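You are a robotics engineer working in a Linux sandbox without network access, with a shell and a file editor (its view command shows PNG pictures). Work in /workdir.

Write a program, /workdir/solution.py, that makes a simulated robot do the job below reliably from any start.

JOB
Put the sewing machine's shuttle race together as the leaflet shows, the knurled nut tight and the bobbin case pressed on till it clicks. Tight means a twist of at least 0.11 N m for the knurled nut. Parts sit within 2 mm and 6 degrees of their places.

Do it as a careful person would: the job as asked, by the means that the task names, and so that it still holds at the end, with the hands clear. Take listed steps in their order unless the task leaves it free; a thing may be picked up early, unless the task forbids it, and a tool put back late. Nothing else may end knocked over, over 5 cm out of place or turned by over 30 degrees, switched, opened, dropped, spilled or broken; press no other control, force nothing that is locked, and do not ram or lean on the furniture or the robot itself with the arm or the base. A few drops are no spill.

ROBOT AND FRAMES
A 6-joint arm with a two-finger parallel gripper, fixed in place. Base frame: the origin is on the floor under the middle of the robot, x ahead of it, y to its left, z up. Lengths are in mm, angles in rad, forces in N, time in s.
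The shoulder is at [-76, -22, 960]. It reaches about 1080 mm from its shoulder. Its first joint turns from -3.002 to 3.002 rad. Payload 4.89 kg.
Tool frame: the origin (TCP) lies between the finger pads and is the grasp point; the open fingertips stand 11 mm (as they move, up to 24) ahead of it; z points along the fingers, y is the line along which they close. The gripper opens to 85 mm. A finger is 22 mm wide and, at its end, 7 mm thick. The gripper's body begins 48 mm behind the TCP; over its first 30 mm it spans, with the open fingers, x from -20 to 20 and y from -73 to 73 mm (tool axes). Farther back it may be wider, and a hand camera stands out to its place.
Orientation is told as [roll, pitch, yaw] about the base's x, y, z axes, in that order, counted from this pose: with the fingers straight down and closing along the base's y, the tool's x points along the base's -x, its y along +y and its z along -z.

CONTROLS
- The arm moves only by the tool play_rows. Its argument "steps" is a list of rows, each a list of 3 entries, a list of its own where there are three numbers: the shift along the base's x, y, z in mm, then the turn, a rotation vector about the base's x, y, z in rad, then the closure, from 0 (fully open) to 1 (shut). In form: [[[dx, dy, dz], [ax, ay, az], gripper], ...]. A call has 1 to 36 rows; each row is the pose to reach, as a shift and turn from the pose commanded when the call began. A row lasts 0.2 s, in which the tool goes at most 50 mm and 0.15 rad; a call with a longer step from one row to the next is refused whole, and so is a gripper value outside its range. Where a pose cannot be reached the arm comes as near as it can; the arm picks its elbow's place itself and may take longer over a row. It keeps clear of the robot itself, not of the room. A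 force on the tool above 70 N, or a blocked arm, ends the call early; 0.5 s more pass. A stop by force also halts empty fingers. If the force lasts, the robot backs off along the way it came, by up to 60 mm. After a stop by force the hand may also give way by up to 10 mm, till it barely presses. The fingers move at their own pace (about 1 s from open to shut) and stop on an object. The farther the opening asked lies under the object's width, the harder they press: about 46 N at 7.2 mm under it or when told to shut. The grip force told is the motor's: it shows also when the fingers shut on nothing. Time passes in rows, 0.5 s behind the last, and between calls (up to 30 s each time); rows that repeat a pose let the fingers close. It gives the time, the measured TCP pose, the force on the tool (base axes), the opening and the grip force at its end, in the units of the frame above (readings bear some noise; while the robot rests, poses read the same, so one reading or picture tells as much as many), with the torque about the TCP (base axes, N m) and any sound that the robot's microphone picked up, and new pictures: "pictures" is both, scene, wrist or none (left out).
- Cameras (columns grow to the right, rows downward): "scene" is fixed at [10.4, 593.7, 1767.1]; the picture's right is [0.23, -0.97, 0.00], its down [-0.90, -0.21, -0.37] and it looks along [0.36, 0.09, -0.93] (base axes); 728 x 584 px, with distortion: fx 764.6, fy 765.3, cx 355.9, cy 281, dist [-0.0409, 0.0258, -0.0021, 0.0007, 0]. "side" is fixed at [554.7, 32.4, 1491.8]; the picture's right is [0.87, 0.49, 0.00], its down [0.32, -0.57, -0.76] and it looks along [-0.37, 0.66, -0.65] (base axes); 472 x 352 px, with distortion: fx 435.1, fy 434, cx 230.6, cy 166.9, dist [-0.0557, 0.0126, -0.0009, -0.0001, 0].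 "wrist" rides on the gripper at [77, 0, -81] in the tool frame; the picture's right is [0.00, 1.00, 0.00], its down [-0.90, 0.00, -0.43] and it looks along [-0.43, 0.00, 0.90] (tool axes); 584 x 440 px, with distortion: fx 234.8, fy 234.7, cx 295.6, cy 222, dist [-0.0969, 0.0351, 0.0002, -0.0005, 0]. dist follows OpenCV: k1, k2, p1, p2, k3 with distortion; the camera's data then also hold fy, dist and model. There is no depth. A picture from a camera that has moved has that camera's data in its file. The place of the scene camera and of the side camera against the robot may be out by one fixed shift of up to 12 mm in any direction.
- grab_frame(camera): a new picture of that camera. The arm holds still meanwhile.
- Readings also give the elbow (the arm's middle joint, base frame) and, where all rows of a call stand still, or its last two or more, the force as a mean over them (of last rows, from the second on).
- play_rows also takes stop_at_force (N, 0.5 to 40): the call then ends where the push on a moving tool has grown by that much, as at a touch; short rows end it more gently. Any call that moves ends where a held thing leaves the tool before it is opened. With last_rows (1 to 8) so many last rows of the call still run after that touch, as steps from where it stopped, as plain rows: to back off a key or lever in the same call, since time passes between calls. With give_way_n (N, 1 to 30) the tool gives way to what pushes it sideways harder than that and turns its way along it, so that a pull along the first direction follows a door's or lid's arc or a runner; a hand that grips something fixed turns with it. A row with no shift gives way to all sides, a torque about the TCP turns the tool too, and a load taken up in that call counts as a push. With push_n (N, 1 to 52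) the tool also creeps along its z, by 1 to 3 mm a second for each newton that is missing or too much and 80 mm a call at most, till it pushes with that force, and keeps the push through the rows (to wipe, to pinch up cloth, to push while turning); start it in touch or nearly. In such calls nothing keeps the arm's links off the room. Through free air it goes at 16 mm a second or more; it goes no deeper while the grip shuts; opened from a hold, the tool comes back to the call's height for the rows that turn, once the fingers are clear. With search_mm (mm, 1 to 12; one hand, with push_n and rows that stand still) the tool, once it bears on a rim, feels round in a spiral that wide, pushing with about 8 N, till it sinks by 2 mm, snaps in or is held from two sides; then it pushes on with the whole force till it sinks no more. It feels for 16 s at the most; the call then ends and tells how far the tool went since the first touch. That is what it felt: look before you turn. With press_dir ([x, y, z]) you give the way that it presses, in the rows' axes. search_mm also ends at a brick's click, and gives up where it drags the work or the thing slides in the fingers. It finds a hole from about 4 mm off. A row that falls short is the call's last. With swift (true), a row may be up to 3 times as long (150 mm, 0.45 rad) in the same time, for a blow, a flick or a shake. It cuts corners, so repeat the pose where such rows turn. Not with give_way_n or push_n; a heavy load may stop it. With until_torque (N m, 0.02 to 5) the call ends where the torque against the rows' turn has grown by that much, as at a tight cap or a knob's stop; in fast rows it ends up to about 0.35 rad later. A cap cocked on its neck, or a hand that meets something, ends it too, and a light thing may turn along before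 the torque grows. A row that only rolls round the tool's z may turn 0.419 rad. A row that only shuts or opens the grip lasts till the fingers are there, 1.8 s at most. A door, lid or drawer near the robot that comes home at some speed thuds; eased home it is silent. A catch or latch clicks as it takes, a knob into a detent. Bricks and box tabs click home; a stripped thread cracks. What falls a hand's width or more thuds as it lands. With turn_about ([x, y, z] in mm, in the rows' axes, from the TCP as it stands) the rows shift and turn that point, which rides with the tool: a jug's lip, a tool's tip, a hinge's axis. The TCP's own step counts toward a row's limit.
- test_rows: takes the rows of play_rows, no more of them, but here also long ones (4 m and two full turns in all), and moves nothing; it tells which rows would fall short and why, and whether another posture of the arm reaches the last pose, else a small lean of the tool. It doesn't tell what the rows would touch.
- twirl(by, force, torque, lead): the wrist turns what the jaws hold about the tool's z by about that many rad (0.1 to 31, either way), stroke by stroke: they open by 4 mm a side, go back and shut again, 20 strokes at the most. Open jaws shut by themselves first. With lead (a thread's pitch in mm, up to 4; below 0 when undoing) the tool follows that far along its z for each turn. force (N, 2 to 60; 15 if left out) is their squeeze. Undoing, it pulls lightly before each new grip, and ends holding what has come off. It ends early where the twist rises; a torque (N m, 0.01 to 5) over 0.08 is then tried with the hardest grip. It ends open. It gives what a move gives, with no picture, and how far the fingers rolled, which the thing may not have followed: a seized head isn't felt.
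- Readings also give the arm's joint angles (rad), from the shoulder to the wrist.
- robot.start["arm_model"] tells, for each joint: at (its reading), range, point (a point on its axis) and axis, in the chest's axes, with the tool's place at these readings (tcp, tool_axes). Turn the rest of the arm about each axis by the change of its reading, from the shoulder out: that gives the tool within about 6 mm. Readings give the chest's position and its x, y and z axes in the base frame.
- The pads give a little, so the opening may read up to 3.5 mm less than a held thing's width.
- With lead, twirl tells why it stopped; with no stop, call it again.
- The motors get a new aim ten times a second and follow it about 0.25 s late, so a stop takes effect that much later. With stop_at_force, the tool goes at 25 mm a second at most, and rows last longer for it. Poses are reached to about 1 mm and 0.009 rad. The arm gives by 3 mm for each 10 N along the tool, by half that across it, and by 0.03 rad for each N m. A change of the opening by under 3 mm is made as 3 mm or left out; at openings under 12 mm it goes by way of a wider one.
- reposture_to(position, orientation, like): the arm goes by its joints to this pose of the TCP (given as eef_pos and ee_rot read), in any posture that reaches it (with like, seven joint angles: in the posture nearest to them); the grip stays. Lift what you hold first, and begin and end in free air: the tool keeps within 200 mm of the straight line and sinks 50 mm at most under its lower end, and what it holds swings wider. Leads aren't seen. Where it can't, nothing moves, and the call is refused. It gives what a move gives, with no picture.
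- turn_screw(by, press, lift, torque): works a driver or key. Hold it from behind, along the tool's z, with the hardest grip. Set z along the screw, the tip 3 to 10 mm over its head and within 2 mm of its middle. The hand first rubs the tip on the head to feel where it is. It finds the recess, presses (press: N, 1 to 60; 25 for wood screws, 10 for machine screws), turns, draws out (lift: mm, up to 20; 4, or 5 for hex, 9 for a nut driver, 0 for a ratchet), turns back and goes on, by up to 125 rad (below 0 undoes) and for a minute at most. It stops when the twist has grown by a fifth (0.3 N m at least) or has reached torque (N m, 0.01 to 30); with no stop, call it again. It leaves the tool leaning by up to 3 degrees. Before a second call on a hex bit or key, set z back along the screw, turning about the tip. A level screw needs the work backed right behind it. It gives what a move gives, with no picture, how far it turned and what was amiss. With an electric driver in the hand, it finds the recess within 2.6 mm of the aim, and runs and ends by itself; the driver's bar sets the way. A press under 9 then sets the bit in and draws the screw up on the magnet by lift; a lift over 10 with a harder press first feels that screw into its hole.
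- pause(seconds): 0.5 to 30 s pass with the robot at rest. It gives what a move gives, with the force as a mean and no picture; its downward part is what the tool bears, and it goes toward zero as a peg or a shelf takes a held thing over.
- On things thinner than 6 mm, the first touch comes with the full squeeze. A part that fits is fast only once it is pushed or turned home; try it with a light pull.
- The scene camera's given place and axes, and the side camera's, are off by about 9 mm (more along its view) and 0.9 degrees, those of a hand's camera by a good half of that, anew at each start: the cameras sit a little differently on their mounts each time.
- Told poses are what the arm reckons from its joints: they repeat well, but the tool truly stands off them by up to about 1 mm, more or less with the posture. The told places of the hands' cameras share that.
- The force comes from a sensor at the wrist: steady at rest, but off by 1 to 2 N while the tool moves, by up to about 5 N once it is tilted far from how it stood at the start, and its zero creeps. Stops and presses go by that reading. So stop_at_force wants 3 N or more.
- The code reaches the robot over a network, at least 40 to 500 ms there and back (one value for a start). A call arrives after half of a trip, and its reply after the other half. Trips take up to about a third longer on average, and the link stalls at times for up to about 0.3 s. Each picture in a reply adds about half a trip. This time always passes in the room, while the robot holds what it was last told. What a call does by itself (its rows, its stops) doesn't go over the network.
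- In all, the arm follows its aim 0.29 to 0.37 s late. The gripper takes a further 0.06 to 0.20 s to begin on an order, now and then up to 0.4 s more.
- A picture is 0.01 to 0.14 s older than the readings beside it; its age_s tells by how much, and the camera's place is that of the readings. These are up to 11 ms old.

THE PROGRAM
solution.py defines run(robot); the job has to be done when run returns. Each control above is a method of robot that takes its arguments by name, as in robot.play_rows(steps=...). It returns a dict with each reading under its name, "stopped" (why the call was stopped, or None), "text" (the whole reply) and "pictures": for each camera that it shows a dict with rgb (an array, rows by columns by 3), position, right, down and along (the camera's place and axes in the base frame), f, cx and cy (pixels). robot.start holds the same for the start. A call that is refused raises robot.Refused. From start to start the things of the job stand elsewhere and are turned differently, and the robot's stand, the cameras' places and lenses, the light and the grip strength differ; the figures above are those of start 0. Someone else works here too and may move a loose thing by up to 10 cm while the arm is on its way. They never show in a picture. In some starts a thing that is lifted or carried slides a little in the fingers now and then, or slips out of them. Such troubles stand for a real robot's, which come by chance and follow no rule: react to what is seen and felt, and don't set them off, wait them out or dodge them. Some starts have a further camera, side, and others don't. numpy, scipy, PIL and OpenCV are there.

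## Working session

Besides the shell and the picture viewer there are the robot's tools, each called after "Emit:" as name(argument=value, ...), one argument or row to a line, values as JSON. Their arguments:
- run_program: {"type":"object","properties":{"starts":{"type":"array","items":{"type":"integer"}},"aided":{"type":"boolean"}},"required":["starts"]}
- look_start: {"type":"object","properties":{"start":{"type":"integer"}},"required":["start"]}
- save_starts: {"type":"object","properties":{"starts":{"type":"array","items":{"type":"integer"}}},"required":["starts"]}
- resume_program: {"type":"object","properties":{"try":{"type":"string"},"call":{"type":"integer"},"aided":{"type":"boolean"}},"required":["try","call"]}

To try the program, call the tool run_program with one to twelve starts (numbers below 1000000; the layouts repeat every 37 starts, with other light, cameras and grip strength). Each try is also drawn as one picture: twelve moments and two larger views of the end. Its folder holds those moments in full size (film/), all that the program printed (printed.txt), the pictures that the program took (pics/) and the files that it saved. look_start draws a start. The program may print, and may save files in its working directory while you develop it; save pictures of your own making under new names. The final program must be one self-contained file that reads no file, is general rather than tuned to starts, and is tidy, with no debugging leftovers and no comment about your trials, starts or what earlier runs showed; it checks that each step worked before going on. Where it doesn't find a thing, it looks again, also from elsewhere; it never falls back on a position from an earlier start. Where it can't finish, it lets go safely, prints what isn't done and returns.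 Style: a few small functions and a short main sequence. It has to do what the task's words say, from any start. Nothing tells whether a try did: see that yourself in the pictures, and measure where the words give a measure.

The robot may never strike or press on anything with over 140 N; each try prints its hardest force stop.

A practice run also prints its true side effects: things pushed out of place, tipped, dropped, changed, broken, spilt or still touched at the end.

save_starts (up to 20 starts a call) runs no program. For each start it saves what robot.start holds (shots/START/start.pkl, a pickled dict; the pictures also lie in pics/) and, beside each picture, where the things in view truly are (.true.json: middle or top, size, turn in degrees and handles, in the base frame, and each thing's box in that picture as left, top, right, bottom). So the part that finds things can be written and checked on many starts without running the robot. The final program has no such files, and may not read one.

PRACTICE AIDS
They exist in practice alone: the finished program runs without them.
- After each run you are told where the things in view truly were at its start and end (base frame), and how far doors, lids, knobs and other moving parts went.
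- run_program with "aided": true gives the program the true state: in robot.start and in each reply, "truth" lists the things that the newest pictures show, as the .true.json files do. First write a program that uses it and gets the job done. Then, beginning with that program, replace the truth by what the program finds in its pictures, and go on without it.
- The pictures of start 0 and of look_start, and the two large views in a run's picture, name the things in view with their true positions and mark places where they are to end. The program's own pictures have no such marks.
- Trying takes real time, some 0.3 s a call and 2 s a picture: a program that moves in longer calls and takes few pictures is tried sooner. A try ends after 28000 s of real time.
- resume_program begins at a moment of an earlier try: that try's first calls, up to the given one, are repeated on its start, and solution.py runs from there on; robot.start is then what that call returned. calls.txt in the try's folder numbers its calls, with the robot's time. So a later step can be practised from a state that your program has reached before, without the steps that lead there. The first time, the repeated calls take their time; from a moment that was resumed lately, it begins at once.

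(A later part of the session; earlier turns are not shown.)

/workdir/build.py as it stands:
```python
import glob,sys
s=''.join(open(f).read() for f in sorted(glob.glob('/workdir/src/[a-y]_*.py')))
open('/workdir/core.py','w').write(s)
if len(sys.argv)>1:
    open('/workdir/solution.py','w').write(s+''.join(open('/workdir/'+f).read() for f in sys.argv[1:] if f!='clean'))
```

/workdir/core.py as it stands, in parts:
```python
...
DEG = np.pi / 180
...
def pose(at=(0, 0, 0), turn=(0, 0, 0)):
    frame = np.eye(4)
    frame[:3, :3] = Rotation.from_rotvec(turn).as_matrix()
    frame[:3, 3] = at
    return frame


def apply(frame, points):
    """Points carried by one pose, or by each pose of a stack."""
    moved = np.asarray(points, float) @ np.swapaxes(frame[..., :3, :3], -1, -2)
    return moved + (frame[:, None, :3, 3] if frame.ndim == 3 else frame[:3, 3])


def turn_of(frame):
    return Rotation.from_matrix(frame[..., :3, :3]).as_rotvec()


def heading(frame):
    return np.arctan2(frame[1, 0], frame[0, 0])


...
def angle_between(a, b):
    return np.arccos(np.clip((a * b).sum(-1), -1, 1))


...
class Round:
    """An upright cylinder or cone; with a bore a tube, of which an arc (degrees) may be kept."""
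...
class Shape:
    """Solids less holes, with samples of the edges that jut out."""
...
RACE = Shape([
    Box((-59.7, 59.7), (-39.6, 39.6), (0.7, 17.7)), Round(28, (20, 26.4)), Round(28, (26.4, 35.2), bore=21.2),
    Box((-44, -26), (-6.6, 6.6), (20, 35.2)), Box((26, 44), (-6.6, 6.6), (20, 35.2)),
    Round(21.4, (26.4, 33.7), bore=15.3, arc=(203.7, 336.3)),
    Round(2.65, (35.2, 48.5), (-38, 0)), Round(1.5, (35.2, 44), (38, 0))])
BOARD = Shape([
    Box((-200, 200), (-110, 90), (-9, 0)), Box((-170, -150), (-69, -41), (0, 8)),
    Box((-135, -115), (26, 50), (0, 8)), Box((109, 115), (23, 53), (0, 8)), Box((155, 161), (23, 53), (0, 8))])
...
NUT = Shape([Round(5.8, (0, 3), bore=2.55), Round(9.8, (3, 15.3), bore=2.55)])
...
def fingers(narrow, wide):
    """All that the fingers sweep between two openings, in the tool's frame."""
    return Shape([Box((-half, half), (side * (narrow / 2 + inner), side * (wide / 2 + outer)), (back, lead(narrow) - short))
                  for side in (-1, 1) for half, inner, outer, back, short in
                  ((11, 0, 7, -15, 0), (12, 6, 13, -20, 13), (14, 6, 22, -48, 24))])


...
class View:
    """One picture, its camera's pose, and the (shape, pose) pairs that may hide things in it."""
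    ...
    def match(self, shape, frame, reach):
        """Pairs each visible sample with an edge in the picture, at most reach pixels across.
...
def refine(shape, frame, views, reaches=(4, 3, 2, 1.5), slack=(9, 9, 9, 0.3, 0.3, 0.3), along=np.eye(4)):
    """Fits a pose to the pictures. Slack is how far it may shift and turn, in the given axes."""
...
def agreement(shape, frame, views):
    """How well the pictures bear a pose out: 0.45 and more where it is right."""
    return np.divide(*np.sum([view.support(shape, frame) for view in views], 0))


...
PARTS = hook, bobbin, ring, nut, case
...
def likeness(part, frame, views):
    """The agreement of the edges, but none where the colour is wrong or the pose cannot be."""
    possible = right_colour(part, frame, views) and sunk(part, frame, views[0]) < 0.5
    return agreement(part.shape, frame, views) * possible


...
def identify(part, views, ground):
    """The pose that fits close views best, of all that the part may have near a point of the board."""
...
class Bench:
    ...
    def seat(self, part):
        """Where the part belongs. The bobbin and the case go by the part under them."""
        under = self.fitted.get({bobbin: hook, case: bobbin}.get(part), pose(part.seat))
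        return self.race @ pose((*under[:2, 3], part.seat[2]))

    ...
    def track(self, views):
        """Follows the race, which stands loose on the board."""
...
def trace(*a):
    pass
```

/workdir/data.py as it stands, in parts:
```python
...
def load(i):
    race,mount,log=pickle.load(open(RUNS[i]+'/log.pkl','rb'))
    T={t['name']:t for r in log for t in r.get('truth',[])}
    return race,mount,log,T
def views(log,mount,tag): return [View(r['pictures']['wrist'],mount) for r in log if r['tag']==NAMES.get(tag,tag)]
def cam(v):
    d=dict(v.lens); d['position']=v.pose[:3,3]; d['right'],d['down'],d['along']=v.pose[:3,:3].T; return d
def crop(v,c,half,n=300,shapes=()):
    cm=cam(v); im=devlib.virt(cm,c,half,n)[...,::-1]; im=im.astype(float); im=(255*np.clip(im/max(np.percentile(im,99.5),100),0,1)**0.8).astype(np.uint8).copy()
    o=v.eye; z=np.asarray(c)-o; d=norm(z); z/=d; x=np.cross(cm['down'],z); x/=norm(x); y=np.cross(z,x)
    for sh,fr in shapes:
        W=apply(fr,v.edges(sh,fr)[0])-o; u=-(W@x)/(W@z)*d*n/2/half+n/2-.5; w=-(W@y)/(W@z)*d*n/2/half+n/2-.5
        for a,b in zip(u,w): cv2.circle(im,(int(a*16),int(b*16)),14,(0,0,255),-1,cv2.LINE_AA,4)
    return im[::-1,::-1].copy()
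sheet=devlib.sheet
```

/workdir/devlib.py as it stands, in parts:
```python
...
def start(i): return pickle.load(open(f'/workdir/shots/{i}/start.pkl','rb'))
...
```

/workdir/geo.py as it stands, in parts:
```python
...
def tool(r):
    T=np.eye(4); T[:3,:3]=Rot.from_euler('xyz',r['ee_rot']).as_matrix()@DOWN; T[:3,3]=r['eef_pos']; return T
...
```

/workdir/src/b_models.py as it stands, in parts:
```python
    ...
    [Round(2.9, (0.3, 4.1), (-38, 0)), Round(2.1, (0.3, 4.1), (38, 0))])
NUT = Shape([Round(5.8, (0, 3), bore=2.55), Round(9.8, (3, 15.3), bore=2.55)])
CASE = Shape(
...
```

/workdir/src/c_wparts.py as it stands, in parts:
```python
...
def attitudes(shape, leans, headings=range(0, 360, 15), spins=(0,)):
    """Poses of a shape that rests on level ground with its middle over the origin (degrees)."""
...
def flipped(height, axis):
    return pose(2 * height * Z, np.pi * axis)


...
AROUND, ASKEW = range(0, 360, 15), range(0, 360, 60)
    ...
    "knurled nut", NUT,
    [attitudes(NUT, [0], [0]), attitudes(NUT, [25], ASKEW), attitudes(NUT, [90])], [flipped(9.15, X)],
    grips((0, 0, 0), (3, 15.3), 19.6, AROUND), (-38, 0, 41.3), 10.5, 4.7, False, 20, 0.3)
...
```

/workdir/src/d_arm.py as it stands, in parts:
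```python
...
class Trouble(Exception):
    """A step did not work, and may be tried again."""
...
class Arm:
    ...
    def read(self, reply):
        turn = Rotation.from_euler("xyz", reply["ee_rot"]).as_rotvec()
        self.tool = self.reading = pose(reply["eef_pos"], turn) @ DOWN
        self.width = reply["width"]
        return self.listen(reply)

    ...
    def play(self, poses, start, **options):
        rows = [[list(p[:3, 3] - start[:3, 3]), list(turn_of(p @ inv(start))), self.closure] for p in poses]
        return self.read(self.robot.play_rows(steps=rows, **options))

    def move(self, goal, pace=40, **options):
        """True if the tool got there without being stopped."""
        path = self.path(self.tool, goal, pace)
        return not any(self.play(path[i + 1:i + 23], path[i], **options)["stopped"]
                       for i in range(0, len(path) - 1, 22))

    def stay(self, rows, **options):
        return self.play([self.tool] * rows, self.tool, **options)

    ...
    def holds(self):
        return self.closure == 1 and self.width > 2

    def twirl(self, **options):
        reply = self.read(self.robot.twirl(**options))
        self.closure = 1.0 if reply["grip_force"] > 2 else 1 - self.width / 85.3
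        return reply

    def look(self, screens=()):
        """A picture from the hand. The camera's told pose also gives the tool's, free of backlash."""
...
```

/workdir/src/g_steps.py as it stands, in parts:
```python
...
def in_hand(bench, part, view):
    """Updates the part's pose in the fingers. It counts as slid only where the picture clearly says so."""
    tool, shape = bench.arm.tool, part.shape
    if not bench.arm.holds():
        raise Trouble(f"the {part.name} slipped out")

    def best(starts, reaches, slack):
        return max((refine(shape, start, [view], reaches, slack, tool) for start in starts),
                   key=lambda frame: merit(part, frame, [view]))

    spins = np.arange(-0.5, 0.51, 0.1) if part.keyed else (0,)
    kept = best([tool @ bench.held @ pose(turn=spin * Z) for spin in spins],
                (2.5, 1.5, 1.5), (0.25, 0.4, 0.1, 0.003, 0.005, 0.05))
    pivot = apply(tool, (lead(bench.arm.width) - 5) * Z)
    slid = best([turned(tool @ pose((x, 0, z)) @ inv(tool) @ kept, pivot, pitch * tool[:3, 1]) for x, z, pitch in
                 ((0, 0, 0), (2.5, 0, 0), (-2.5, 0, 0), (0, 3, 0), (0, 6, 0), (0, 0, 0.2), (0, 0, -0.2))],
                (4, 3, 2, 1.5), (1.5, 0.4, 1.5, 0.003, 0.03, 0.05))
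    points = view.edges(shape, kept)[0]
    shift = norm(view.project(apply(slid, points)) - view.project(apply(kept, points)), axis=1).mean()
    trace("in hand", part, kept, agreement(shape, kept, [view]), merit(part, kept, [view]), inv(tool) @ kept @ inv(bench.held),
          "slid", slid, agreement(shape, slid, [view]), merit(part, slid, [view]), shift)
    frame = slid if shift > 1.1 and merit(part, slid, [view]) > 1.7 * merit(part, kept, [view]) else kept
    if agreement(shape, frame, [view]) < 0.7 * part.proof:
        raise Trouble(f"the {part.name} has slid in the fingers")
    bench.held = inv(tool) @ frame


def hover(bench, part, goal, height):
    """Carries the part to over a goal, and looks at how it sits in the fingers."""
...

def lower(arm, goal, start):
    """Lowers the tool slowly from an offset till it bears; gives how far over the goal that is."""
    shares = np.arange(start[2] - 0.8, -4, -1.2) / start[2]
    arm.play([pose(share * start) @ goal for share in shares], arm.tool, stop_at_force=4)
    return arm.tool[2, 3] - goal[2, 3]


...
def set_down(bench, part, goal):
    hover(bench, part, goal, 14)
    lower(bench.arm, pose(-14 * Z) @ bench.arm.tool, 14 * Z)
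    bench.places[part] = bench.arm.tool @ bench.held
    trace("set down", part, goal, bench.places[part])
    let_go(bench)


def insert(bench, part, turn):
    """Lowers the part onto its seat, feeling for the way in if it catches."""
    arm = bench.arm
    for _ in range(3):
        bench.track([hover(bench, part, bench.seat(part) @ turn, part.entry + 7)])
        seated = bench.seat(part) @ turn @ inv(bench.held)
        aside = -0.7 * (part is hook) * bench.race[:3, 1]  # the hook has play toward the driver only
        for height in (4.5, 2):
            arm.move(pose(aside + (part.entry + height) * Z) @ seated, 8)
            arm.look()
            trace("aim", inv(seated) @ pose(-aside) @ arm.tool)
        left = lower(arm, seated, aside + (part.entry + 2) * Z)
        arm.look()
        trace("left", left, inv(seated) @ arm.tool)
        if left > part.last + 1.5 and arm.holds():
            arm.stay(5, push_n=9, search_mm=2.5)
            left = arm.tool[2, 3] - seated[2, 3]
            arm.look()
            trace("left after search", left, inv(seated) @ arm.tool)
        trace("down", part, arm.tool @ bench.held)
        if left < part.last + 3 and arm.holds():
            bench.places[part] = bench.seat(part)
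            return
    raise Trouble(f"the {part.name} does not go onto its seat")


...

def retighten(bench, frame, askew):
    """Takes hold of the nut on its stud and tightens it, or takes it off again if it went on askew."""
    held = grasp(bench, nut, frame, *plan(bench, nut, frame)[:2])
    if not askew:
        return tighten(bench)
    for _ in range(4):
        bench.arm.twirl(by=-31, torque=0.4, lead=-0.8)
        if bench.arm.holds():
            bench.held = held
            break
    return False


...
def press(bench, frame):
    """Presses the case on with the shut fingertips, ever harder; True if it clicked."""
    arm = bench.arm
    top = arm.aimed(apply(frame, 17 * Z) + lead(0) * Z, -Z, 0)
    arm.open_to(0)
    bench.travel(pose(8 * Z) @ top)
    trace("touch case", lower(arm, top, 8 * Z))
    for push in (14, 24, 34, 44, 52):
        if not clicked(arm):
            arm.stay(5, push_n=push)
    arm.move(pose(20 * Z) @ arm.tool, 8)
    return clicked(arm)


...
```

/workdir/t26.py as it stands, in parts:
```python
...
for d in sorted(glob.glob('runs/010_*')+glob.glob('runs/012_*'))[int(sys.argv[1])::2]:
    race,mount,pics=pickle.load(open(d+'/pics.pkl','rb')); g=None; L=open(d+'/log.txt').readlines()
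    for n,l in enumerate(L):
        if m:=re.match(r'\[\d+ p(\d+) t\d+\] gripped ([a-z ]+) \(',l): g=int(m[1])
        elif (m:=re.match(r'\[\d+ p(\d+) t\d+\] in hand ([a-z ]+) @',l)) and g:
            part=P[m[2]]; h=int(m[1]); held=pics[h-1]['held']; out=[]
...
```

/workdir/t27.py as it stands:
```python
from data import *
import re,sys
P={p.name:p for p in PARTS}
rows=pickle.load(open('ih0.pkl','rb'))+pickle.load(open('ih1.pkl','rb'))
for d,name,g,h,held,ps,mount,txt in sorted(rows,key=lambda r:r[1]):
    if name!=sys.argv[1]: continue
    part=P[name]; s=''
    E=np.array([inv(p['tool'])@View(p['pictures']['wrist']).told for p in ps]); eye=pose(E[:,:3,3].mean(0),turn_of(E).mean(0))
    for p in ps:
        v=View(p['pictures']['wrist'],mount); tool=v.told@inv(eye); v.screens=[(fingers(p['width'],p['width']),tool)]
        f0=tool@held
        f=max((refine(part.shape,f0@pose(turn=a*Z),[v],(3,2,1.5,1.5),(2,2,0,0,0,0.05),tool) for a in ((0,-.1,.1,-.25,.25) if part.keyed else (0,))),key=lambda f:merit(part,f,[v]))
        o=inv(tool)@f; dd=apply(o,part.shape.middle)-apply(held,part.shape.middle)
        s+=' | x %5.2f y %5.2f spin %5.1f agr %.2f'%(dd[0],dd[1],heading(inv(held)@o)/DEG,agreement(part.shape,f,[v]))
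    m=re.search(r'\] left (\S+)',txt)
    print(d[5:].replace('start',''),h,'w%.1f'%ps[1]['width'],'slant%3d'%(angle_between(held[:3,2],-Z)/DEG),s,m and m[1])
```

```bash
cd /workdir && python3 - <<'E'
import glob,re
out={}
for d in sorted(glob.glob('runs/010_*')+glob.glob('runs/012_*')):
    L=open(d+'/log.txt').readlines()
    for n,l in enumerate(L):
        if m:=re.search(r'in hand ([a-z ]+) @',l): name=m[1]; ih=l; aims=[]
        if m:=re.search(r'\] aim \((\S+) (\S+) (\S+)',l): aims.append(m.groups())
        if m:=re.search(r'\] left ([\d.-]+) \((\S+) (\S+) (\S+) \| (\S+) (\S+) (\S+)\)',l):
            s=''
            for k in L[n+1:n+4]:
                if q:=re.search(r'after search (\S+) \((\S+) (\S+) (\S+) \| (.*)\)',k): s=f'-> {q[1]} ({q[2]} {q[3]} | {q[5]})'
            if float(m[1])>5.5 or s: out.setdefault(name,[]).append(f"{d[5:].replace('start','')} aim({aims[-1][0]} {aims[-1][1]}) left {m[1]} ({m[2]} {m[3]}) {s}")
            else: out.setdefault(name+' ok',[]).append(f"({m[2]} {m[3]})")
for k in ('shuttle hook','knurled nut','bobbin case'):
    print(k); print('\n'.join(out[k])); print('ok',' '.join(out[k+' ok']))
E
```

```text
shuttle hook
010_21 aim(-3.69 -0.06) left 7.82 (-1.01 -0.53) -> -0.08 (-0.28 -0.12 | -0.0 0.2 -0.8)
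010_24 aim(-0.13 -0.14) left 9.97 (0.57 -0.38) -> 3.97 (2.46 0.04 | 0.2 -0.7 -0.1)
010_28 aim(0.02 0.62) left 9.36 (0.86 -0.04) -> -0.54 (-0.03 -0.23 | 0.3 0.1 0.3)
012_41 aim(0.63 0.69) left 1.86 (0.07 -0.70) -> 1.26 (1.95 -2.01 | -0.7 -0.7 -0.7)
012_43 aim(3.20 0.19) left 9.83 (3.20 -0.64) -> -0.37 (4.03 -1.15 | -0.1 -0.7 -1.2)
012_44 aim(-0.28 -0.68) left 9.39 (0.73 0.32) -> 5.89 (-1.12 0.12 | -0.1 0.4 0.3)
012_49 aim(0.45 -0.22) left 10.02 (-0.04 -0.34) -> 0.02 (1.38 -0.11 | -0.4 -0.7 -0.2)
012_51 aim(0.57 0.29) left 7.87 (0.78 -0.23) -> 3.97 (-2.23 -0.99 | -0.5 -0.1 1.2)
012_51 aim(-2.94 0.41) left 7.31 (-1.09 -0.25) -> 6.01 (-3.41 -2.97 | -1.4 -0.9 0.1)
012_51 aim(-2.05 -0.47) left 8.35 (-2.18 0.09) -> -0.35 (-0.69 0.94 | 0.3 -0.3 -0.4)
012_54 aim(-0.73 -0.73) left 7.42 (0.46 0.40) -> -0.58 (0.49 -0.34 | 0.1 0.0 0.1)
012_56 aim(0.10 -0.18) left 9.47 (1.02 0.10) -> -0.73 (-0.75 0.24 | -0.2 0.2 -0.2)
ok (0.46 0.85) (0.18 -0.06) (0.03 0.11) (-0.10 -0.07) (0.04 -0.28) (-0.31 0.25) (0.57 0.23) (-0.52 -0.64) (-0.10 -0.37) (0.58 0.04) (-0.25 0.04) (0.48 -0.16) (-0.18 0.59) (-0.03 0.10) (0.09 -0.31) (-0.57 -0.13)
knurled nut
010_18 aim(-0.00 -0.42) left 9.02 (0.25 0.12) -> 3.62 (-1.54 0.28 | -0.0 0.4 0.1)
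010_21 aim(-0.30 0.46) left 7.98 (-0.25 0.28) -> 2.68 (-1.56 -0.49 | -0.3 0.3 0.1)
010_28 aim(-0.71 -0.70) left 6.84 (-0.18 0.71) -> 1.54 (-3.44 -0.19 | -0.1 0.2 -0.3)
012_44 aim(0.38 -0.45) left 9.04 (0.07 -0.31) -> 3.94 (-0.94 0.83 | 0.1 -0.2 -0.1)
012_49 aim(0.27 -0.71) left 8.95 (0.57 0.20) -> 3.75 (-1.57 0.25 | 0.2 0.2 -0.1)
012_51 aim(-0.34 0.39) left 9.19 (-0.32 0.10) -> 4.59 (1.56 0.19 | -0.2 -0.3 0.4)
ok (-0.18 0.74) (0.29 0.42) (-0.36 0.02) (0.15 -0.10) (-0.06 0.18) (-0.18 0.06) (0.35 0.32) (-0.51 -0.52) (0.24 0.38) (-0.54 -0.08) (-0.27 0.14) (-0.53 0.30) (0.30 0.26) (-0.13 -0.22) (-0.19 0.14) (-0.21 0.31)
bobbin case
010_1 aim(-0.73 -0.83) left 10.64 (0.03 -0.08) -> 0.64 (-1.19 -0.93 | -0.1 -0.2 0.2)
010_15 aim(0.77 -0.68) left 10.89 (-0.07 0.12) -> 0.69 (1.55 0.69 | -0.0 -0.2 -0.2)
010_18 aim(-1.04 0.46) left 12.26 (0.13 0.37) -> 1.66 (0.13 -1.88 | -0.6 -0.2 -0.4)
010_21 aim(0.63 0.34) left 11.63 (-0.08 -0.40) -> 1.93 (1.43 -1.98 | -0.3 -1.1 0.3)
010_31 aim(0.39 0.81) left 10.96 (-0.35 -0.37) -> 0.76 (-1.00 0.86 | 0.1 -0.3 -0.3)
010_5 aim(0.45 -0.00) left 11.27 (-0.54 -0.35) -> 0.97 (-0.04 0.06 | 0.6 0.3 0.1)
012_41 aim(-0.07 0.22) left 12.39 (-0.31 -0.09) -> 1.89 (1.06 1.96 | 1.2 -0.5 0.1)
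012_46 aim(-0.13 -0.61) left 11.46 (0.30 0.18) -> 0.96 (1.43 -1.01 | -0.6 -0.5 -0.3)
012_49 aim(0.17 0.16) left 10.59 (-0.34 -0.69) -> 0.39 (0.00 1.51 | 0.8 0.2 -0.3)
012_57 aim(0.54 0.25) left 10.86 (0.38 -0.04) -> 0.76 (0.88 0.28 | 0.4 -0.6 0.3)
ok (-0.12 -0.22) (0.07 -0.07) (-0.09 0.11) (0.01 -0.19) (0.40 -0.23) (0.35 0.71) (-0.01 0.32) (0.07 0.27) (-0.35 -0.05) (0.14 -0.84)
```

```bash
cd /workdir && cat > t28.py <<'E'
from data import *
import re,sys
P={p.name:p for p in PARTS}; R={}
for d in sorted(glob.glob('runs/010_*')+glob.glob('runs/012_*')):
    race,mount,pics=pickle.load(open(d+'/pics.pkl','rb')); L=open(d+'/log.txt').readlines()
    for l in L:
        if m:=re.search(r'in hand ([a-z ]+) @',l): name=m[1]
        if m:=re.match(r'\[\d+ p(\d+) t\d+\] left ([\d.-]+) ',l):
            k=int(m[1]); p=pics[k-1]; q=pics[k-2]
            def fr(p):
                v=View(p['pictures']['wrist']); E=np.array([inv(u['tool'])@View.__call__ if 0 else inv(u['tool'])@pose(u['pictures']['wrist']['position'],turn_of(np.transpose([u['pictures']['wrist'][a] for a in('right','down','along')]))) for u in pics[2:40]])
                return inv(p['race'])@v.told@inv(pose(E[:,:3,3].mean(0),turn_of(E).mean(0)))@p['held']
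            f=fr(p); g=fr(q)
            R.setdefault(name,[]).append((float(m[2]),d[5:].replace('start',''),g[0,3],g[1,3],f[0,3],f[1,3],heading(f)/DEG))
        if m:=re.search(r'SEATED ([a-z ]+) @\((\S+) (\S+) (\S+) \| yaw (\S+)',l): R.setdefault(m[1]+' seated',[]).append(f'({m[2]} {m[3]} {m[5] if m[1]!="bobbin" else ""})')
for r in sorted(R['shuttle hook']): print('%5.1f %s  above %5.2f %5.2f  at %5.2f %5.2f yaw %4.1f'%r)
print(' '.join(R['shuttle hook seated'])); print(' '.join(R['bobbin seated'])); print(' '.join(R['bobbin case seated']))
E
python3 t28.py
```

```text
Traceback (most recent call last):
ValueError: not enough values to unpack (expected 2, got 0)

During handling of the above exception, another exception occurred:

Traceback (most recent call last):
  File "/workdir/t28.py", line 13, in <module>
    f=fr(p); g=fr(q)
  File "/workdir/t28.py", line 11, in fr
    v=View(p['pictures']['wrist']); E=np.array([inv(u['tool'])@View.__call__ if 0 else inv(u['tool'])@pose(u['pictures']['wrist']['position'],turn_of(np.transpose([u['pictures']['wrist'][a] for a in('right','down','along')]))) for u in pics[2:40]])
                                                                                       ~~~^^^^^^^^^^^
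numpy.linalg.LinAlgError: 0-dimensional array given. Array must be at least two-dimensional
```

```bash
cd /workdir && sed -i 's/for u in pics\[2:40\]/for u in pics[7:45]/' t28.py && python3 t28.py
```

```text
 -0.5 012_44  above  0.53 -1.07  at  0.24  0.50 yaw  0.3
 -0.5 010_5  above -0.12 -0.83  at  0.22  0.13 yaw  0.2
 -0.4 010_2  above -0.27 -1.01  at  0.17  0.29 yaw -0.0
 -0.4 012_53  above  0.03 -0.59  at  0.04  0.10 yaw -0.3
 -0.3 010_31  above  0.20 -1.15  at  0.50  0.35 yaw  0.3
 -0.2 010_15  above -0.21 -0.24  at -0.03 -0.18 yaw  0.3
 -0.2 010_24  above -0.12 -0.22  at -0.35 -0.30 yaw  0.3
 -0.1 012_46  above  0.38 -1.26  at -0.43  0.43 yaw -0.2
 -0.1 010_1  above  0.02 -0.31  at -0.44 -0.83 yaw  0.0
  0.0 012_48  above  0.10 -0.94  at  0.20  0.26 yaw  0.1
  0.1 012_57  above -0.55 -0.60  at  0.19  0.59 yaw -0.1
  0.1 010_13  above  0.49 -0.96  at -0.25 -0.18 yaw -0.1
  0.2 010_18  above -0.46 -0.77  at  0.47  0.07 yaw  0.2
  0.3 010_17  above -0.37 -1.17  at -0.18  0.31 yaw  0.1
  0.6 010_7  above -0.37 -0.79  at  0.03 -0.55 yaw  0.3
  0.6 012_45  above -0.40 -0.64  at -0.04 -0.18 yaw -0.1
  1.9 012_41  above -0.97 -0.75  at  0.28 -0.37 yaw  0.3
  7.3 012_51  above  0.03 -0.09  at -0.29 -0.48 yaw  0.0
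  7.4 012_54  above  0.24  0.22  at -0.07 -0.67 yaw -0.1
  7.8 010_21  above -0.20  0.07  at  0.55 -1.03 yaw  0.2
  7.9 012_51  above -0.77 -0.94  at -0.12 -0.83 yaw -0.2
  8.3 012_51  above  0.23 -1.49  at  0.04  0.36 yaw  0.3
  9.4 010_28  above -0.62 -1.12  at  0.76 -0.64 yaw  0.1
  9.4 012_44  above  0.96 -0.45  at -0.51 -0.54 yaw -0.2
  9.5 012_56  above  0.21 -0.82  at -0.29 -1.10 yaw  0.2
  9.8 012_43  above -0.15 -0.61  at  0.42 -0.97 yaw  0.1
 10.0 010_24  above  0.16 -0.69  at -0.14 -0.57 yaw  0.2
 10.0 012_49  above  0.09 -1.29  at  0.43  0.24 yaw -0.3
(-0.5 -0.5 0.7) (-0.3 -0.2 -0.8) (-0.0 -0.1 0.7) (-0.0 0.1 -0.3) (-0.2 0.5 1.1) (0.1 0.0 -0.5) (0.0 0.3 -1.4) (-0.5 -0.3 -1.9) (0.2 0.2 -0.2) (0.2 0.2 0.1) (-0.1 -0.2 -0.0) (-0.1 -0.3 -0.8) (0.4 -0.6 0.8) (-0.3 -0.4 2.6) (-0.0 -0.7 -0.9) (-0.2 -0.0 -0.3) (-0.4 0.2 -0.9) (-0.0 0.4 -1.3) (-0.2 -1.0 0.1) (-0.5 -0.2 1.5) (0.1 -0.4 -1.9) (-0.0 -0.4 2.3) (-0.4 0.2 -2.2) (-0.0 0.5 -0.1)
(-0.7 -0.3 ) (0.2 -0.2 ) (-0.5 -0.4 ) (0.3 -0.8 ) (-0.2 1.2 ) (0.1 -0.6 ) (-0.3 0.9 ) (-0.6 -0.5 ) (-0.2 0.7 ) (0.1 -0.1 ) (-1.1 -0.3 ) (0.4 -0.4 ) (0.2 -0.5 ) (-0.0 -0.2 ) (-0.1 -0.6 ) (-0.4 0.1 ) (-0.8 0.1 ) (-0.1 1.0 ) (0.6 -1.0 ) (0.0 -0.6 ) (0.6 0.1 ) (-0.6 -0.3 ) (-0.7 0.9 ) (-0.4 0.5 )
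(-0.0 0.7 -0.4) (0.4 -0.4 -1.2) (-0.0 0.5 -1.2) (0.5 -0.5 0.2) (0.4 -1.2 -0.2) (-0.5 0.2 -0.3) (-0.2 0.1 1.3) (-0.3 0.4 0.8) (-0.5 -0.5 0.7) (-0.6 -0.4 0.0) (0.5 -1.4 0.9) (0.2 -0.7 2.1) (-0.4 0.2 0.0) (-0.7 -0.0 0.7) (-0.3 0.7 0.7) (-0.7 -0.9 -0.9) (0.0 -0.8 -0.2) (0.4 0.1 1.2) (-0.1 0.6 -0.7) (0.5 -0.1 -0.2)
```

```bash
cd /workdir && cat > t29.py <<'E'
from data import *
import re,sys
def told(u):
    w=u['pictures']['wrist']; return pose(w['position'],turn_of(np.transpose([w[a] for a in('right','down','along')])))
P={p.name:p for p in PARTS}; rows=[]
for d in sorted(glob.glob('runs/010_*')+glob.glob('runs/012_*')):
    race,mount,pics=pickle.load(open(d+'/pics.pkl','rb')); L=open(d+'/log.txt').readlines()
    E=np.array([inv(u['tool'])@told(u) for u in pics[7:45]]); eye=pose(E[:,:3,3].mean(0),turn_of(E).mean(0))
    for l in L:
        if m:=re.search(r'in hand ([a-z ]+) @',l): name=m[1]
        if m:=re.match(r'\[\d+ p(\d+) t\d+\] left ([\d.-]+) ',l):
            k=int(m[1]); p=pics[k-1]
            A=[(inv(p['race'])@told(pics[j])@inv(eye)@p['held'])[:3,3] for j in (k-4,k-3,k-2,k-1)]
            R=[(inv(p['race'])@pics[j]['tool']@p['held'])[:3,3] for j in (k-4,k-3,k-2,k-1)]
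            rows.append((name,float(m[2]),np.array(A),np.array(R),d))
pickle.dump(rows,open('aim.pkl','wb'))
A=np.array([r[2][:,:2]-(P[r[0]].seat[0],-0.7*(r[0]=='shuttle hook')) for r in rows if r[0] in('shuttle hook','race ring','knurled nut')])
R=np.array([r[3][:,:2]-(P[r[0]].seat[0],-0.7*(r[0]=='shuttle hook')) for r in rows if r[0] in('shuttle hook','race ring','knurled nut')])
print(A.shape); print('sd A',A.std(0).round(2).tolist()); print('sd R',R.std(0).round(2).tolist()); print('sd A-R',(A-R).std(0).round(2).tolist())
for ax in (0,1):
    print(np.corrcoef(np.hstack([A[:,1:,ax],(A-R)[:,:,ax]]).T).round(2))
E
python3 t29.py
```

```text
(74, 4, 2)
sd A [[0.8, 0.75], [0.45, 0.4], [0.45, 0.39], [0.36, 0.46]]
sd R [[0.78, 0.78], [0.54, 0.45], [0.47, 0.44], [0.4, 0.47]]
sd A-R [[0.27, 0.24], [0.26, 0.23], [0.25, 0.21], [0.23, 0.22]]
[[ 1.   -0.54 -0.13 -0.04 -0.06 -0.24 -0.05]
 [-0.54  1.   -0.37 -0.02 -0.07  0.19  0.01]
 [-0.13 -0.37  1.   -0.07  0.06  0.04  0.11]
 [-0.04 -0.02 -0.07  1.    0.59  0.6   0.6 ]
 [-0.06 -0.07  0.06  0.59  1.    0.57  0.63]
 [-0.24  0.19  0.04  0.6   0.57  1.    0.55]
 [-0.05  0.01  0.11  0.6   0.63  0.55  1.  ]]
[[ 1.   -0.52  0.11 -0.31  0.06 -0.04  0.06]
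 [-0.52  1.   -0.52 -0.02 -0.18 -0.01 -0.14]
 [ 0.11 -0.52  1.    0.13  0.12  0.2   0.17]
 [-0.31 -0.02  0.13  1.    0.36  0.44  0.33]
 [ 0.06 -0.18  0.12  0.36  1.    0.44  0.65]
 [-0.04 -0.01  0.2   0.44  0.44  1.    0.47]
 [ 0.06 -0.14  0.17  0.33  0.65  0.47  1.  ]]
```

```bash
cd /workdir && (OMP_NUM_THREADS=1 python3 t27.py "race ring"; OMP_NUM_THREADS=1 python3 t27.py "bobbin") > o0.txt & cd /workdir; OMP_NUM_THREADS=1 python3 t27.py "bobbin case" > o1.txt; wait; python3 - <<'E'
import re
for l in open('/workdir/o0.txt').readlines()+open('/workdir/o1.txt').readlines():
    v=[float(x) for x in re.findall(r'(?:x|y|spin|agr) +(-?[\d.]+)',l)]
    if abs(v[0]-v[4])>0.4 or abs(v[1]-v[5])>0.4 or abs(v[2]-v[6])>3 or abs(v[4])>0.9: print(l,end='')
E
wc -l o0.txt o1.txt; grep -h -B1 -A0 "TROUBLE" runs/012_start{44,49,56,57,54}/log.txt | grep -v "^--" | sed -E 's/stopped=stopped in row/row/' | cut -c1-170
```

```text
010_18 42 w54.0 slant 30  | x -0.48 y -0.02 spin  -0.2 agr 0.44 | x  0.63 y -0.28 spin   0.5 agr 0.19 None
012_51 53 w15.1 slant  0  | x -0.94 y  0.39 spin  -0.9 agr 0.51 | x -0.96 y  0.58 spin  -0.5 agr 0.47 0.19
010_5 44 w20.3 slant  0  | x  0.16 y  0.41 spin   0.1 agr 0.55 | x -0.26 y  0.63 spin  -0.1 agr 0.56 0.20
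010_1 86 w24.6 slant  0  | x -1.24 y  0.33 spin  -0.2 agr 0.57 | x -1.18 y  0.28 spin   0.1 agr 0.61 10.64
010_18 73 w23.9 slant  0  | x  0.23 y -0.14 spin   1.6 agr 0.47 | x -0.29 y -0.34 spin  14.3 agr 0.55 12.26
010_21 83 w23.9 slant  0  | x -0.24 y -0.61 spin   0.3 agr 0.55 | x -0.22 y -0.66 spin  15.7 agr 0.58 11.63
012_41 88 w23.5 slant  0  | x  0.14 y  0.94 spin   0.4 agr 0.54 | x  0.92 y -0.36 spin   3.7 agr 0.25 12.39
010_24 89 w24.4 slant149  | x -0.16 y -0.40 spin   4.6 agr 0.55 | x -0.20 y -0.67 spin  -1.8 agr 0.43 None
010_24 95 w24.4 slant 75  | x -0.66 y -0.28 spin   5.1 agr 0.20 | x -1.53 y -0.69 spin   0.2 agr 0.49 None
010_31 112 w24.3 slant 45  | x  0.27 y -0.30 spin   5.9 agr 0.44 | x  0.23 y -0.31 spin   0.4 agr 0.44 None
  50 o0.txt
  30 o1.txt
  80 total
   <114> play_rows {} -> [106.4   7.5  78.1] F[-0.4, 0.1, 0.3] M[0.0, -0.05, -0.03] w0.0 g34.1 row 17: the held thing left the tool; the commanded pose is :: 
[114 p46 t241] TROUBLE a move was stopped
[141 p53 t341] before pick knurled nut @(-48.1 103.5 2.0 | yaw 172.0 tilt 89.6) 0.48 (-0.11 0.04 -0.06 | -0.0 -0.2 -0.0)  TRUE mid(-46.8 111.8 -0.5) yaw -7 tilt 90
[143 p53 t346] TROUBLE the fingers missed the knurled nut
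   <101> play_rows {} -> [-96.5 -48.4  66.6] F[0.6, 0.9, 1.2] M[-0.1, 0.11, 0.0] w0.0 g44.5 row 1: the held thing left the tool; the commanded pose is  :: 
[101 p36 t236] TROUBLE a move was stopped
   <151> play_rows {} -> [160.9 -63.3  61.7] F[0.2, 0.6, 0.9] M[-0.07, 0.03, 0.0] w0.0 g29.4 row 1: the held thing left the tool; the commanded pose is  :: 
[151 p53 t344] TROUBLE a move was stopped
   <142> play_rows {} -> [248.1  56.8  61.2] F[0.5, 1.0, -0.2] M[-0.12, 0.09, 0.0] w0.0 g22.9 row 2: the held thing left the tool; the commanded pose is  :: 
[142 p53 t337] TROUBLE a move was stopped
   <140> play_rows {} -> [  4.  -19.8  82.1] F[0.0, 0.1, -0.3] M[0.01, -0.02, 0.0] w0.0 g44.0 row 7: the held thing left the tool; the commanded pose is  :: 
[140 p54 t292] TROUBLE a move was stopped
   <239> play_rows {} -> [ 59.  -77.6  60.3] F[0.2, 0.1, -1.5] M[-0.12, -0.09, -0.01] w0.0 g47.2 row 16: the held thing left the tool; the commanded pose is :: 
[239 p95 t503] TROUBLE a move was stopped
   <279> play_rows {} -> [149.3 -36.9  48.7] F[-0.1, -0.3, 0.5] M[0.09, -0.04, 0.01] w0.0 g35.7 row 16: the held thing left the tool; the commanded pose is :: 
[279 p109 t592] TROUBLE a move was stopped
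```

```bash
cd /workdir && cat > t30.py <<'E'
from data import *
import re,sys
def told(u):
    w=u['pictures']['wrist']; return pose(w['position'],turn_of(np.transpose([w[a] for a in('right','down','along')])))
P={p.name:p for p in PARTS}; rows=[]
for d in sorted(glob.glob('runs/010_*')+glob.glob('runs/012_*')):
    race,mount,pics=pickle.load(open(d+'/pics.pkl','rb')); g=None
    E=np.array([inv(u['tool'])@told(u) for u in pics[7:]]); eye=pose(E[:,:3,3].mean(0),turn_of(E).mean(0))
    for l in open(d+'/log.txt'):
        if m:=re.match(r'\[\d+ p(\d+) t\d+\] gripped ([a-z ]+) \(',l): g=int(m[1])
        elif (m:=re.match(r'\[\d+ p(\d+) t\d+\] in hand ([a-z ]+) @',l)):
            h=int(m[1]); p=pics[h-1]; rows.append(dict(tag=d[5:].replace('start','')+f'/{h}',name=m[2],held=p['held'],pic=p['pictures']['wrist'],tool=told(p)@inv(eye),width=p['width'],mount=mount,race=p['race'],first=bool(g),line=l)); g=None
pickle.dump(rows,open('ih.pkl','wb'))
ims=[]
for r in [r for r in rows if r['name']=='knurled nut' and r['held'][2,2]<-.99][::3][:8]:
    v=View(r['pic'],r['mount']); v.screens=[(fingers(r['width'],r['width']),r['tool'])]
    f=refine(NUT,r['tool']@r['held'],[v],(2.5,1.5,1.5),(.25,.4,.1,.003,.005,.05),r['tool']); ims.append(crop(v,apply(f,NUT.middle),17,380,[(NUT,f)]))
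cv2.imwrite('v/a.png',sheet(ims,4))
E
python3 t30.py; rm ih0.pkl ih1.pkl
```

```text
(no output)
```

View /workdir/v/a.png

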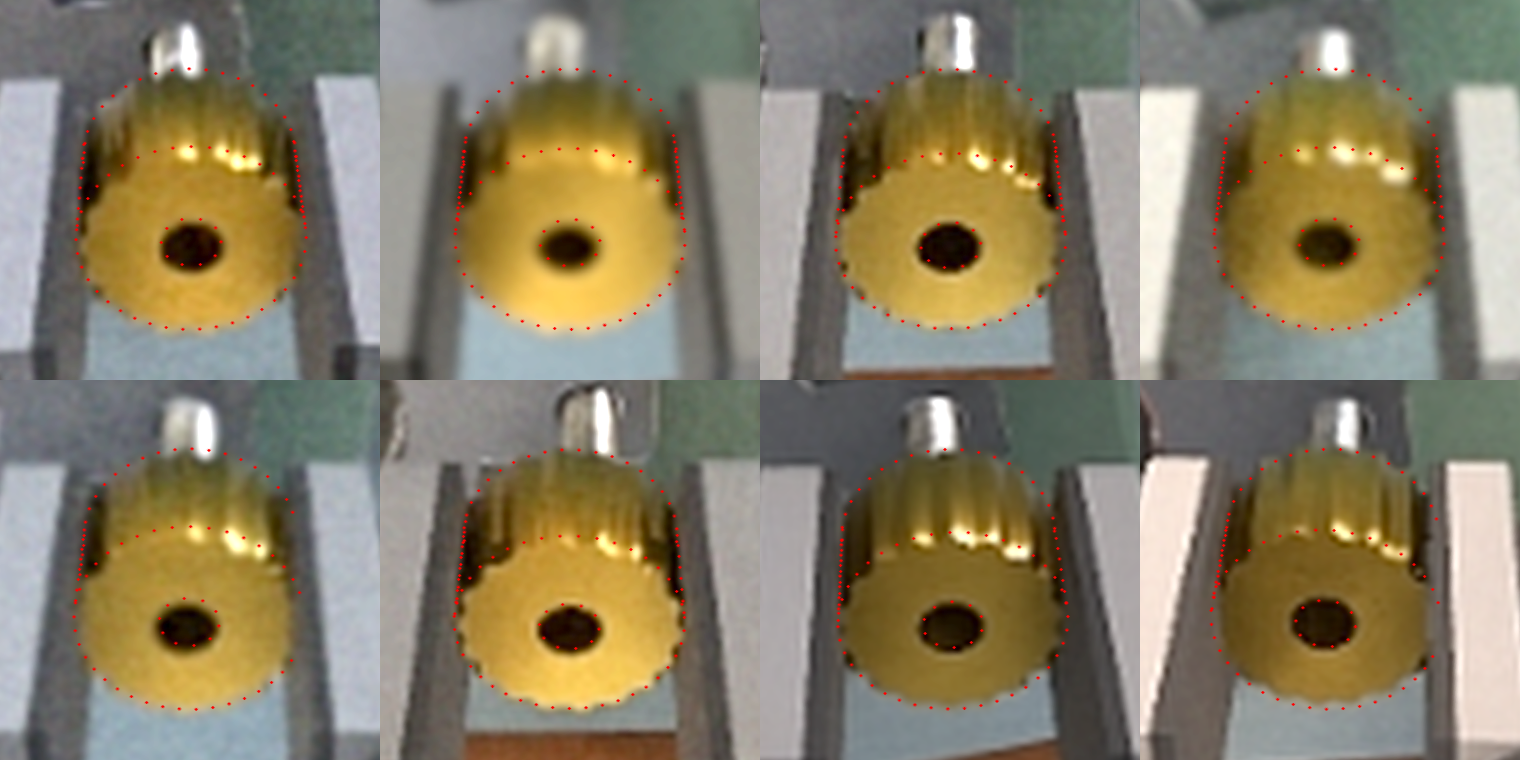

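```bash
cd /workdir && cat > t31.py <<'E'
from data import *
import sys
rows=[r for r in pickle.load(open('ih.pkl','rb')) if r['name']=='knurled nut' and r['held'][2,2]<-.99]
for r in rows:
    r['v']=View(r['pic'],r['mount']); r['v'].screens=[(fingers(r['width'],r['width']),r['tool'])]
for R,lo,hi in eval(sys.argv[1]):
    S=Shape([Round(5.8,(0,lo),bore=2.55),Round(R,(lo,hi),bore=2.55)]); a=[]
    for r in rows:
        v,t=r['v'],r['tool']
        k=refine(S,t@r['held'],[v],(2.5,1.5,1.5),(.25,.4,.5,.003,.005,.05),t)
        s=refine(S,k,[v],(4,3,2,1.5),(1.5,.4,1.5,.003,.03,.05),t)
        dk=apply(inv(t)@k,S.middle)-apply(r['held'],S.middle); ds=apply(inv(t)@s,S.middle)-apply(r['held'],S.middle)
        a.append([agreement(S,k,[v]),agreement(S,s,[v]),dk[0],dk[2],ds[0],ds[2],turn_of(inv(t)@s@inv(k)@t)[1]/DEG])
    print(R,lo,hi,np.mean(a,0).round(2),np.std(a,0).round(2)[2:])
E
OMP_NUM_THREADS=1 python3 t31.py "[(9.8,3,15.3),(9.6,3,15.3),(9.45,3,15.3),(9.3,3,15.3)]" > o0.txt & cd /workdir; OMP_NUM_THREADS=1 python3 t31.py "[(9.6,3.5,15.3),(9.5,3.5,15.3),(9.5,4,15.3),(9.5,2.5,15.3)]" > o1.txt; wait; cat o0.txt o1.txt
```

```text
9.8 3 15.3 [ 0.44  0.48 -0.05  0.01 -0.65  0.68  0.01] [0.08 0.25 0.33 0.45 0.71]
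9.6 3 15.3 [ 0.49  0.51 -0.06 -0.12 -0.44  0.28  0.64] [0.08 0.24 0.46 0.71 0.93]
9.45 3 15.3 [ 0.51  0.54 -0.08 -0.21 -0.19 -0.11  0.96] [0.08 0.27 0.51 0.72 0.72]
9.3 3 15.3 [ 0.52  0.53 -0.09 -0.28  0.06 -0.47  0.71] [0.08 0.28 0.48 0.76 0.67]
9.6 3.5 15.3 [ 0.49  0.51 -0.02 -0.07 -0.16  0.06  0.42] [0.07 0.25 0.43 0.67 0.94]
9.5 3.5 15.3 [ 0.49  0.52 -0.04 -0.14 -0.08 -0.13  0.76] [0.07 0.26 0.55 0.76 0.93]
9.5 4 15.3 [ 0.48  0.5  -0.01 -0.09  0.08 -0.22  0.57] [0.06 0.24 0.54 0.83 0.97]
9.5 2.5 15.3 [ 0.49  0.53 -0.1  -0.21 -0.55  0.25  0.76] [0.07 0.26 0.53 0.75 0.67]
```

```bash
cd /workdir && python3 - <<'E'
def sub(f,a,b):
    s=open('src/'+f).read(); assert s.count(a)==1,(f,a,s.count(a)); open('src/'+f,'w').write(s.replace(a,b))
sub('b_models.py','NUT = Shape([Round(5.8, (0, 3), bore=2.55), Round(9.8, (3, 15.3), bore=2.55)])','NUT = Shape([Round(5.8, (0, 3.3), bore=2.55), Round(9.45, (3.3, 15.3), bore=2.55)])')
sub('c_wparts.py','''    [attitudes(NUT, [0], [0]), attitudes(NUT, [25], ASKEW), attitudes(NUT, [90])], [flipped(9.15, X)],''','''    [attitudes(NUT, [0, 180], [0]), attitudes(NUT, [25, 155], ASKEW), attitudes(NUT, [90])], [flipped(9.3, X)],''')
sub('d_arm.py','''    def stay(self''','''    def ease_to(self, goal, share):
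        """A short, exact move. Arrivals scatter, so only a share of the miss is taken to last."""
        self.move(goal, 8)
        self.look()
        miss = inv(goal) @ self.tool
        self.tool = goal @ pose(share * miss[:3, 3], share * turn_of(miss))

    def stay(self''')
sub('g_steps.py','(0.25, 0.4, 0.1, 0.003, 0.005, 0.05)','(0.25, 0.4, 0.5, 0.003, 0.005, 0.05)')
sub('g_steps.py','''def lower(arm, goal, start):
    """Lowers the tool slowly from an offset till it bears; gives how far over the goal that is."""
    shares = np.arange(start[2] - 0.8, -4, -1.2) / start[2]
    arm.play([pose(share * start) @ goal for share in shares], arm.tool, stop_at_force=4)
''','''def lower(arm, goal):
    """Lowers the tool slowly toward a pose till it bears; gives how far over that pose it stopped."""
    heights = np.linspace(arm.tool[2, 3] - goal[2, 3], -4, 31)[1:]
    arm.play([pose(height * Z) @ goal for height in heights], arm.tool, stop_at_force=4)
''')
sub('g_steps.py','lower(bench.arm, pose(-14 * Z) @ bench.arm.tool, 14 * Z)','lower(bench.arm, pose(-14 * Z) @ bench.arm.tool)')
sub('g_steps.py','lower(arm, top, 8 * Z)','lower(arm, top)')
s=open('src/g_steps.py').read(); a=s.index('def insert('); b=s.index('def retighten(')
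s=s[:a]+'''def find_way_in(bench, part, seated):
    """Lowers the part, tries a little to each side if it catches, and at last feels round; True if it went in."""
    arm, left = bench.arm, part.entry
    arm.ease_to(pose((left + 5) * Z) @ seated, 0.5)
    for aside in (0 * X, X, -X, Y, -Y):
        goal = pose(0.4 * bench.race[:3, :3] @ aside) @ seated
        arm.ease_to(pose((left + 2.5) * Z) @ goal, 0.33)
        left = lower(arm, goal)
        trace("left", left, inv(bench.race) @ arm.tool @ bench.held)
        if left < part.last + 2.2 or not arm.holds():
            return arm.holds()
    arm.stay(5, push_n=9, search_mm=2.5)
    trace("left after search", arm.tool[2, 3] - seated[2, 3], inv(bench.race) @ arm.tool @ bench.held)
    return arm.holds() and arm.tool[2, 3] - seated[2, 3] < part.last + 2.6


def insert(bench, part, turn):
    for _ in range(3):
        bench.track([hover(bench, part, bench.seat(part) @ turn, part.entry + 7)])
        if find_way_in(bench, part, bench.seat(part) @ turn @ inv(bench.held)):
            bench.places[part] = bench.seat(part)
            return
    raise Trouble(f"the {part.name} does not go onto its seat")


def tighten(bench):
    """Runs the gripped nut down its thread; True if the twist rose to well over what is asked."""
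    bench.held = None
    for _ in range(4):
        stopped = bench.arm.twirl(by=31, torque=0.16, lead=0.8)["stopped"]
        if stopped:
            return "rose to the torque" in stopped
    return False


'''+s[b:]
open('src/g_steps.py','w').write(s)
E
python3 build.py; cat t12.py | head -30; grep -h "twirl" runs/01*/log.txt | grep -o "stopped=.*::" | sort | uniq -c
```

```text
from data import *
import core,time,sys
CAL=pickle.load(open('cal.pkl','rb')); F={**pickle.load(open('fits0.pkl','rb')),**pickle.load(open('fits1.pkl','rb'))}
P=dict(hook=hook,bobbin=bobbin,ring=ring,nut=nut,case=case)
print({n:len(p.grips) for n,p in P.items()})
class R: pass
for i in list(RUNS)[int(sys.argv[1])::2]:
    r=R(); r.start=devlib.start(i); b=Bench(Arm(r)); b.race=CAL[i][0]; b.places={p:F[i,n] for n,p in P.items()}; t0=time.time(); s=f'{i:2d}'
    for n,p in P.items():
        f=b.places[p]; s+=f' | {n[0]}'
        if p in(nut,bobbin) and f[2,2]>.9: f=pose(f[:3,3])
        for k in range(4):
            try: g,w,goal,home=plan(b,p,f)
            except Lost: s+=' LOST'; break
            tilt=lambda T: angle_between(T[:3,2],-Z)/DEG; tip=apply(g,lead(w)*Z)
            s+=f' {tilt(f@g):.0f}>{tilt(goal@g):.0f}'+(f' z{tip[2]:.1f} y{np.arctan2(*(inv(b.race)@goal@g)[1::-1,0])/DEG:.0f}' if home else f'({angle_between(goal[:3,2],Z)/DEG:.0f})')
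            if home: break
            f=goal
            if 1<angle_between(goal[:3,2],Z)/DEG<75: f=turned(f,f[:3,3],righting(f[:3,2],Z)); f[2,3]=b.race[2,3]
        b.places[p]=b.seat(p)
    print(s,round(time.time()-t0),flush=True)
     42 stopped=None ::
      1 stopped=the grip shut on nothing ::
     21 stopped=the twist at the wrist rose to the torque asked for ::
```

```bash
cd /workdir && cat > t32.py <<'E'
from data import *
import sys
# upside-down nut in 012_start54: scan glimpses and close views
d='runs/012_start54'; race,mount,pics=pickle.load(open(d+'/pics.pkl','rb'))
def mk(i):
    p=pics[i-1]; v=View(p['pictures']['wrist'],mount); v.screens=[(fingers(p['width'],p['width']),p['tool']),(RACE,race),(BOARD,race)]+[(q.shape,race@pose(q.seat)) for q in PARTS[:3]]; return v
ims=[]
for ks,g in (((91,92,93),(52,-80,0)),((125,126,127),(-38,0,28))):
    vs=[mk(i) for i in ks]; f=identify(nut,vs,apply(race,g)); o=inv(race)@f
    print(apply(o,NUT.middle).round(1),round(angle_between(o[:3,2],Z)/DEG),likeness(nut,f,vs))
    ims+=[crop(v,apply(f,NUT.middle),30,330,[(NUT,f)]) for v in vs]
cv2.imwrite('v/a.png',sheet(ims,3))
E
OMP_NUM_THREADS=1 python3 t32.py; grep "inspect knurled" runs/012_start54/log.txt | head -4 | cut -c1-150
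```

```text
[ 48.6 -82.9   8.3] 175 0.5343198557465184
[-29.1 -24.4  27.5] 174 0.5009975953245103
[131 p52 t274] inspect knurled nut @(166.2 -96.7 -0.4 | yaw 52.0 tilt 0.0) 0.50  TRUE mid(166.5 -96.7 8.3) yaw -138 tilt 0
[148 p57 t308] inspect knurled nut @(-0.4 -1.5 49.7 | yaw 21.8 tilt 174.0) 0.00  TRUE mid(48.8 -83.1 8.3) yaw 63 tilt 180
[166 p66 t346] inspect knurled nut @(56.3 -87.3 7.7 | yaw -118.4 tilt 87.2) 0.28  TRUE mid(48.8 -83.1 8.3) yaw 63 tilt 180
[175 p69 t366] inspect knurled nut @(115.7 158.6 -11.5 | yaw -27.5 tilt 25.7) 0.00  TRUE mid(48.8 -83.1 8.3) yaw 63 tilt 180
```

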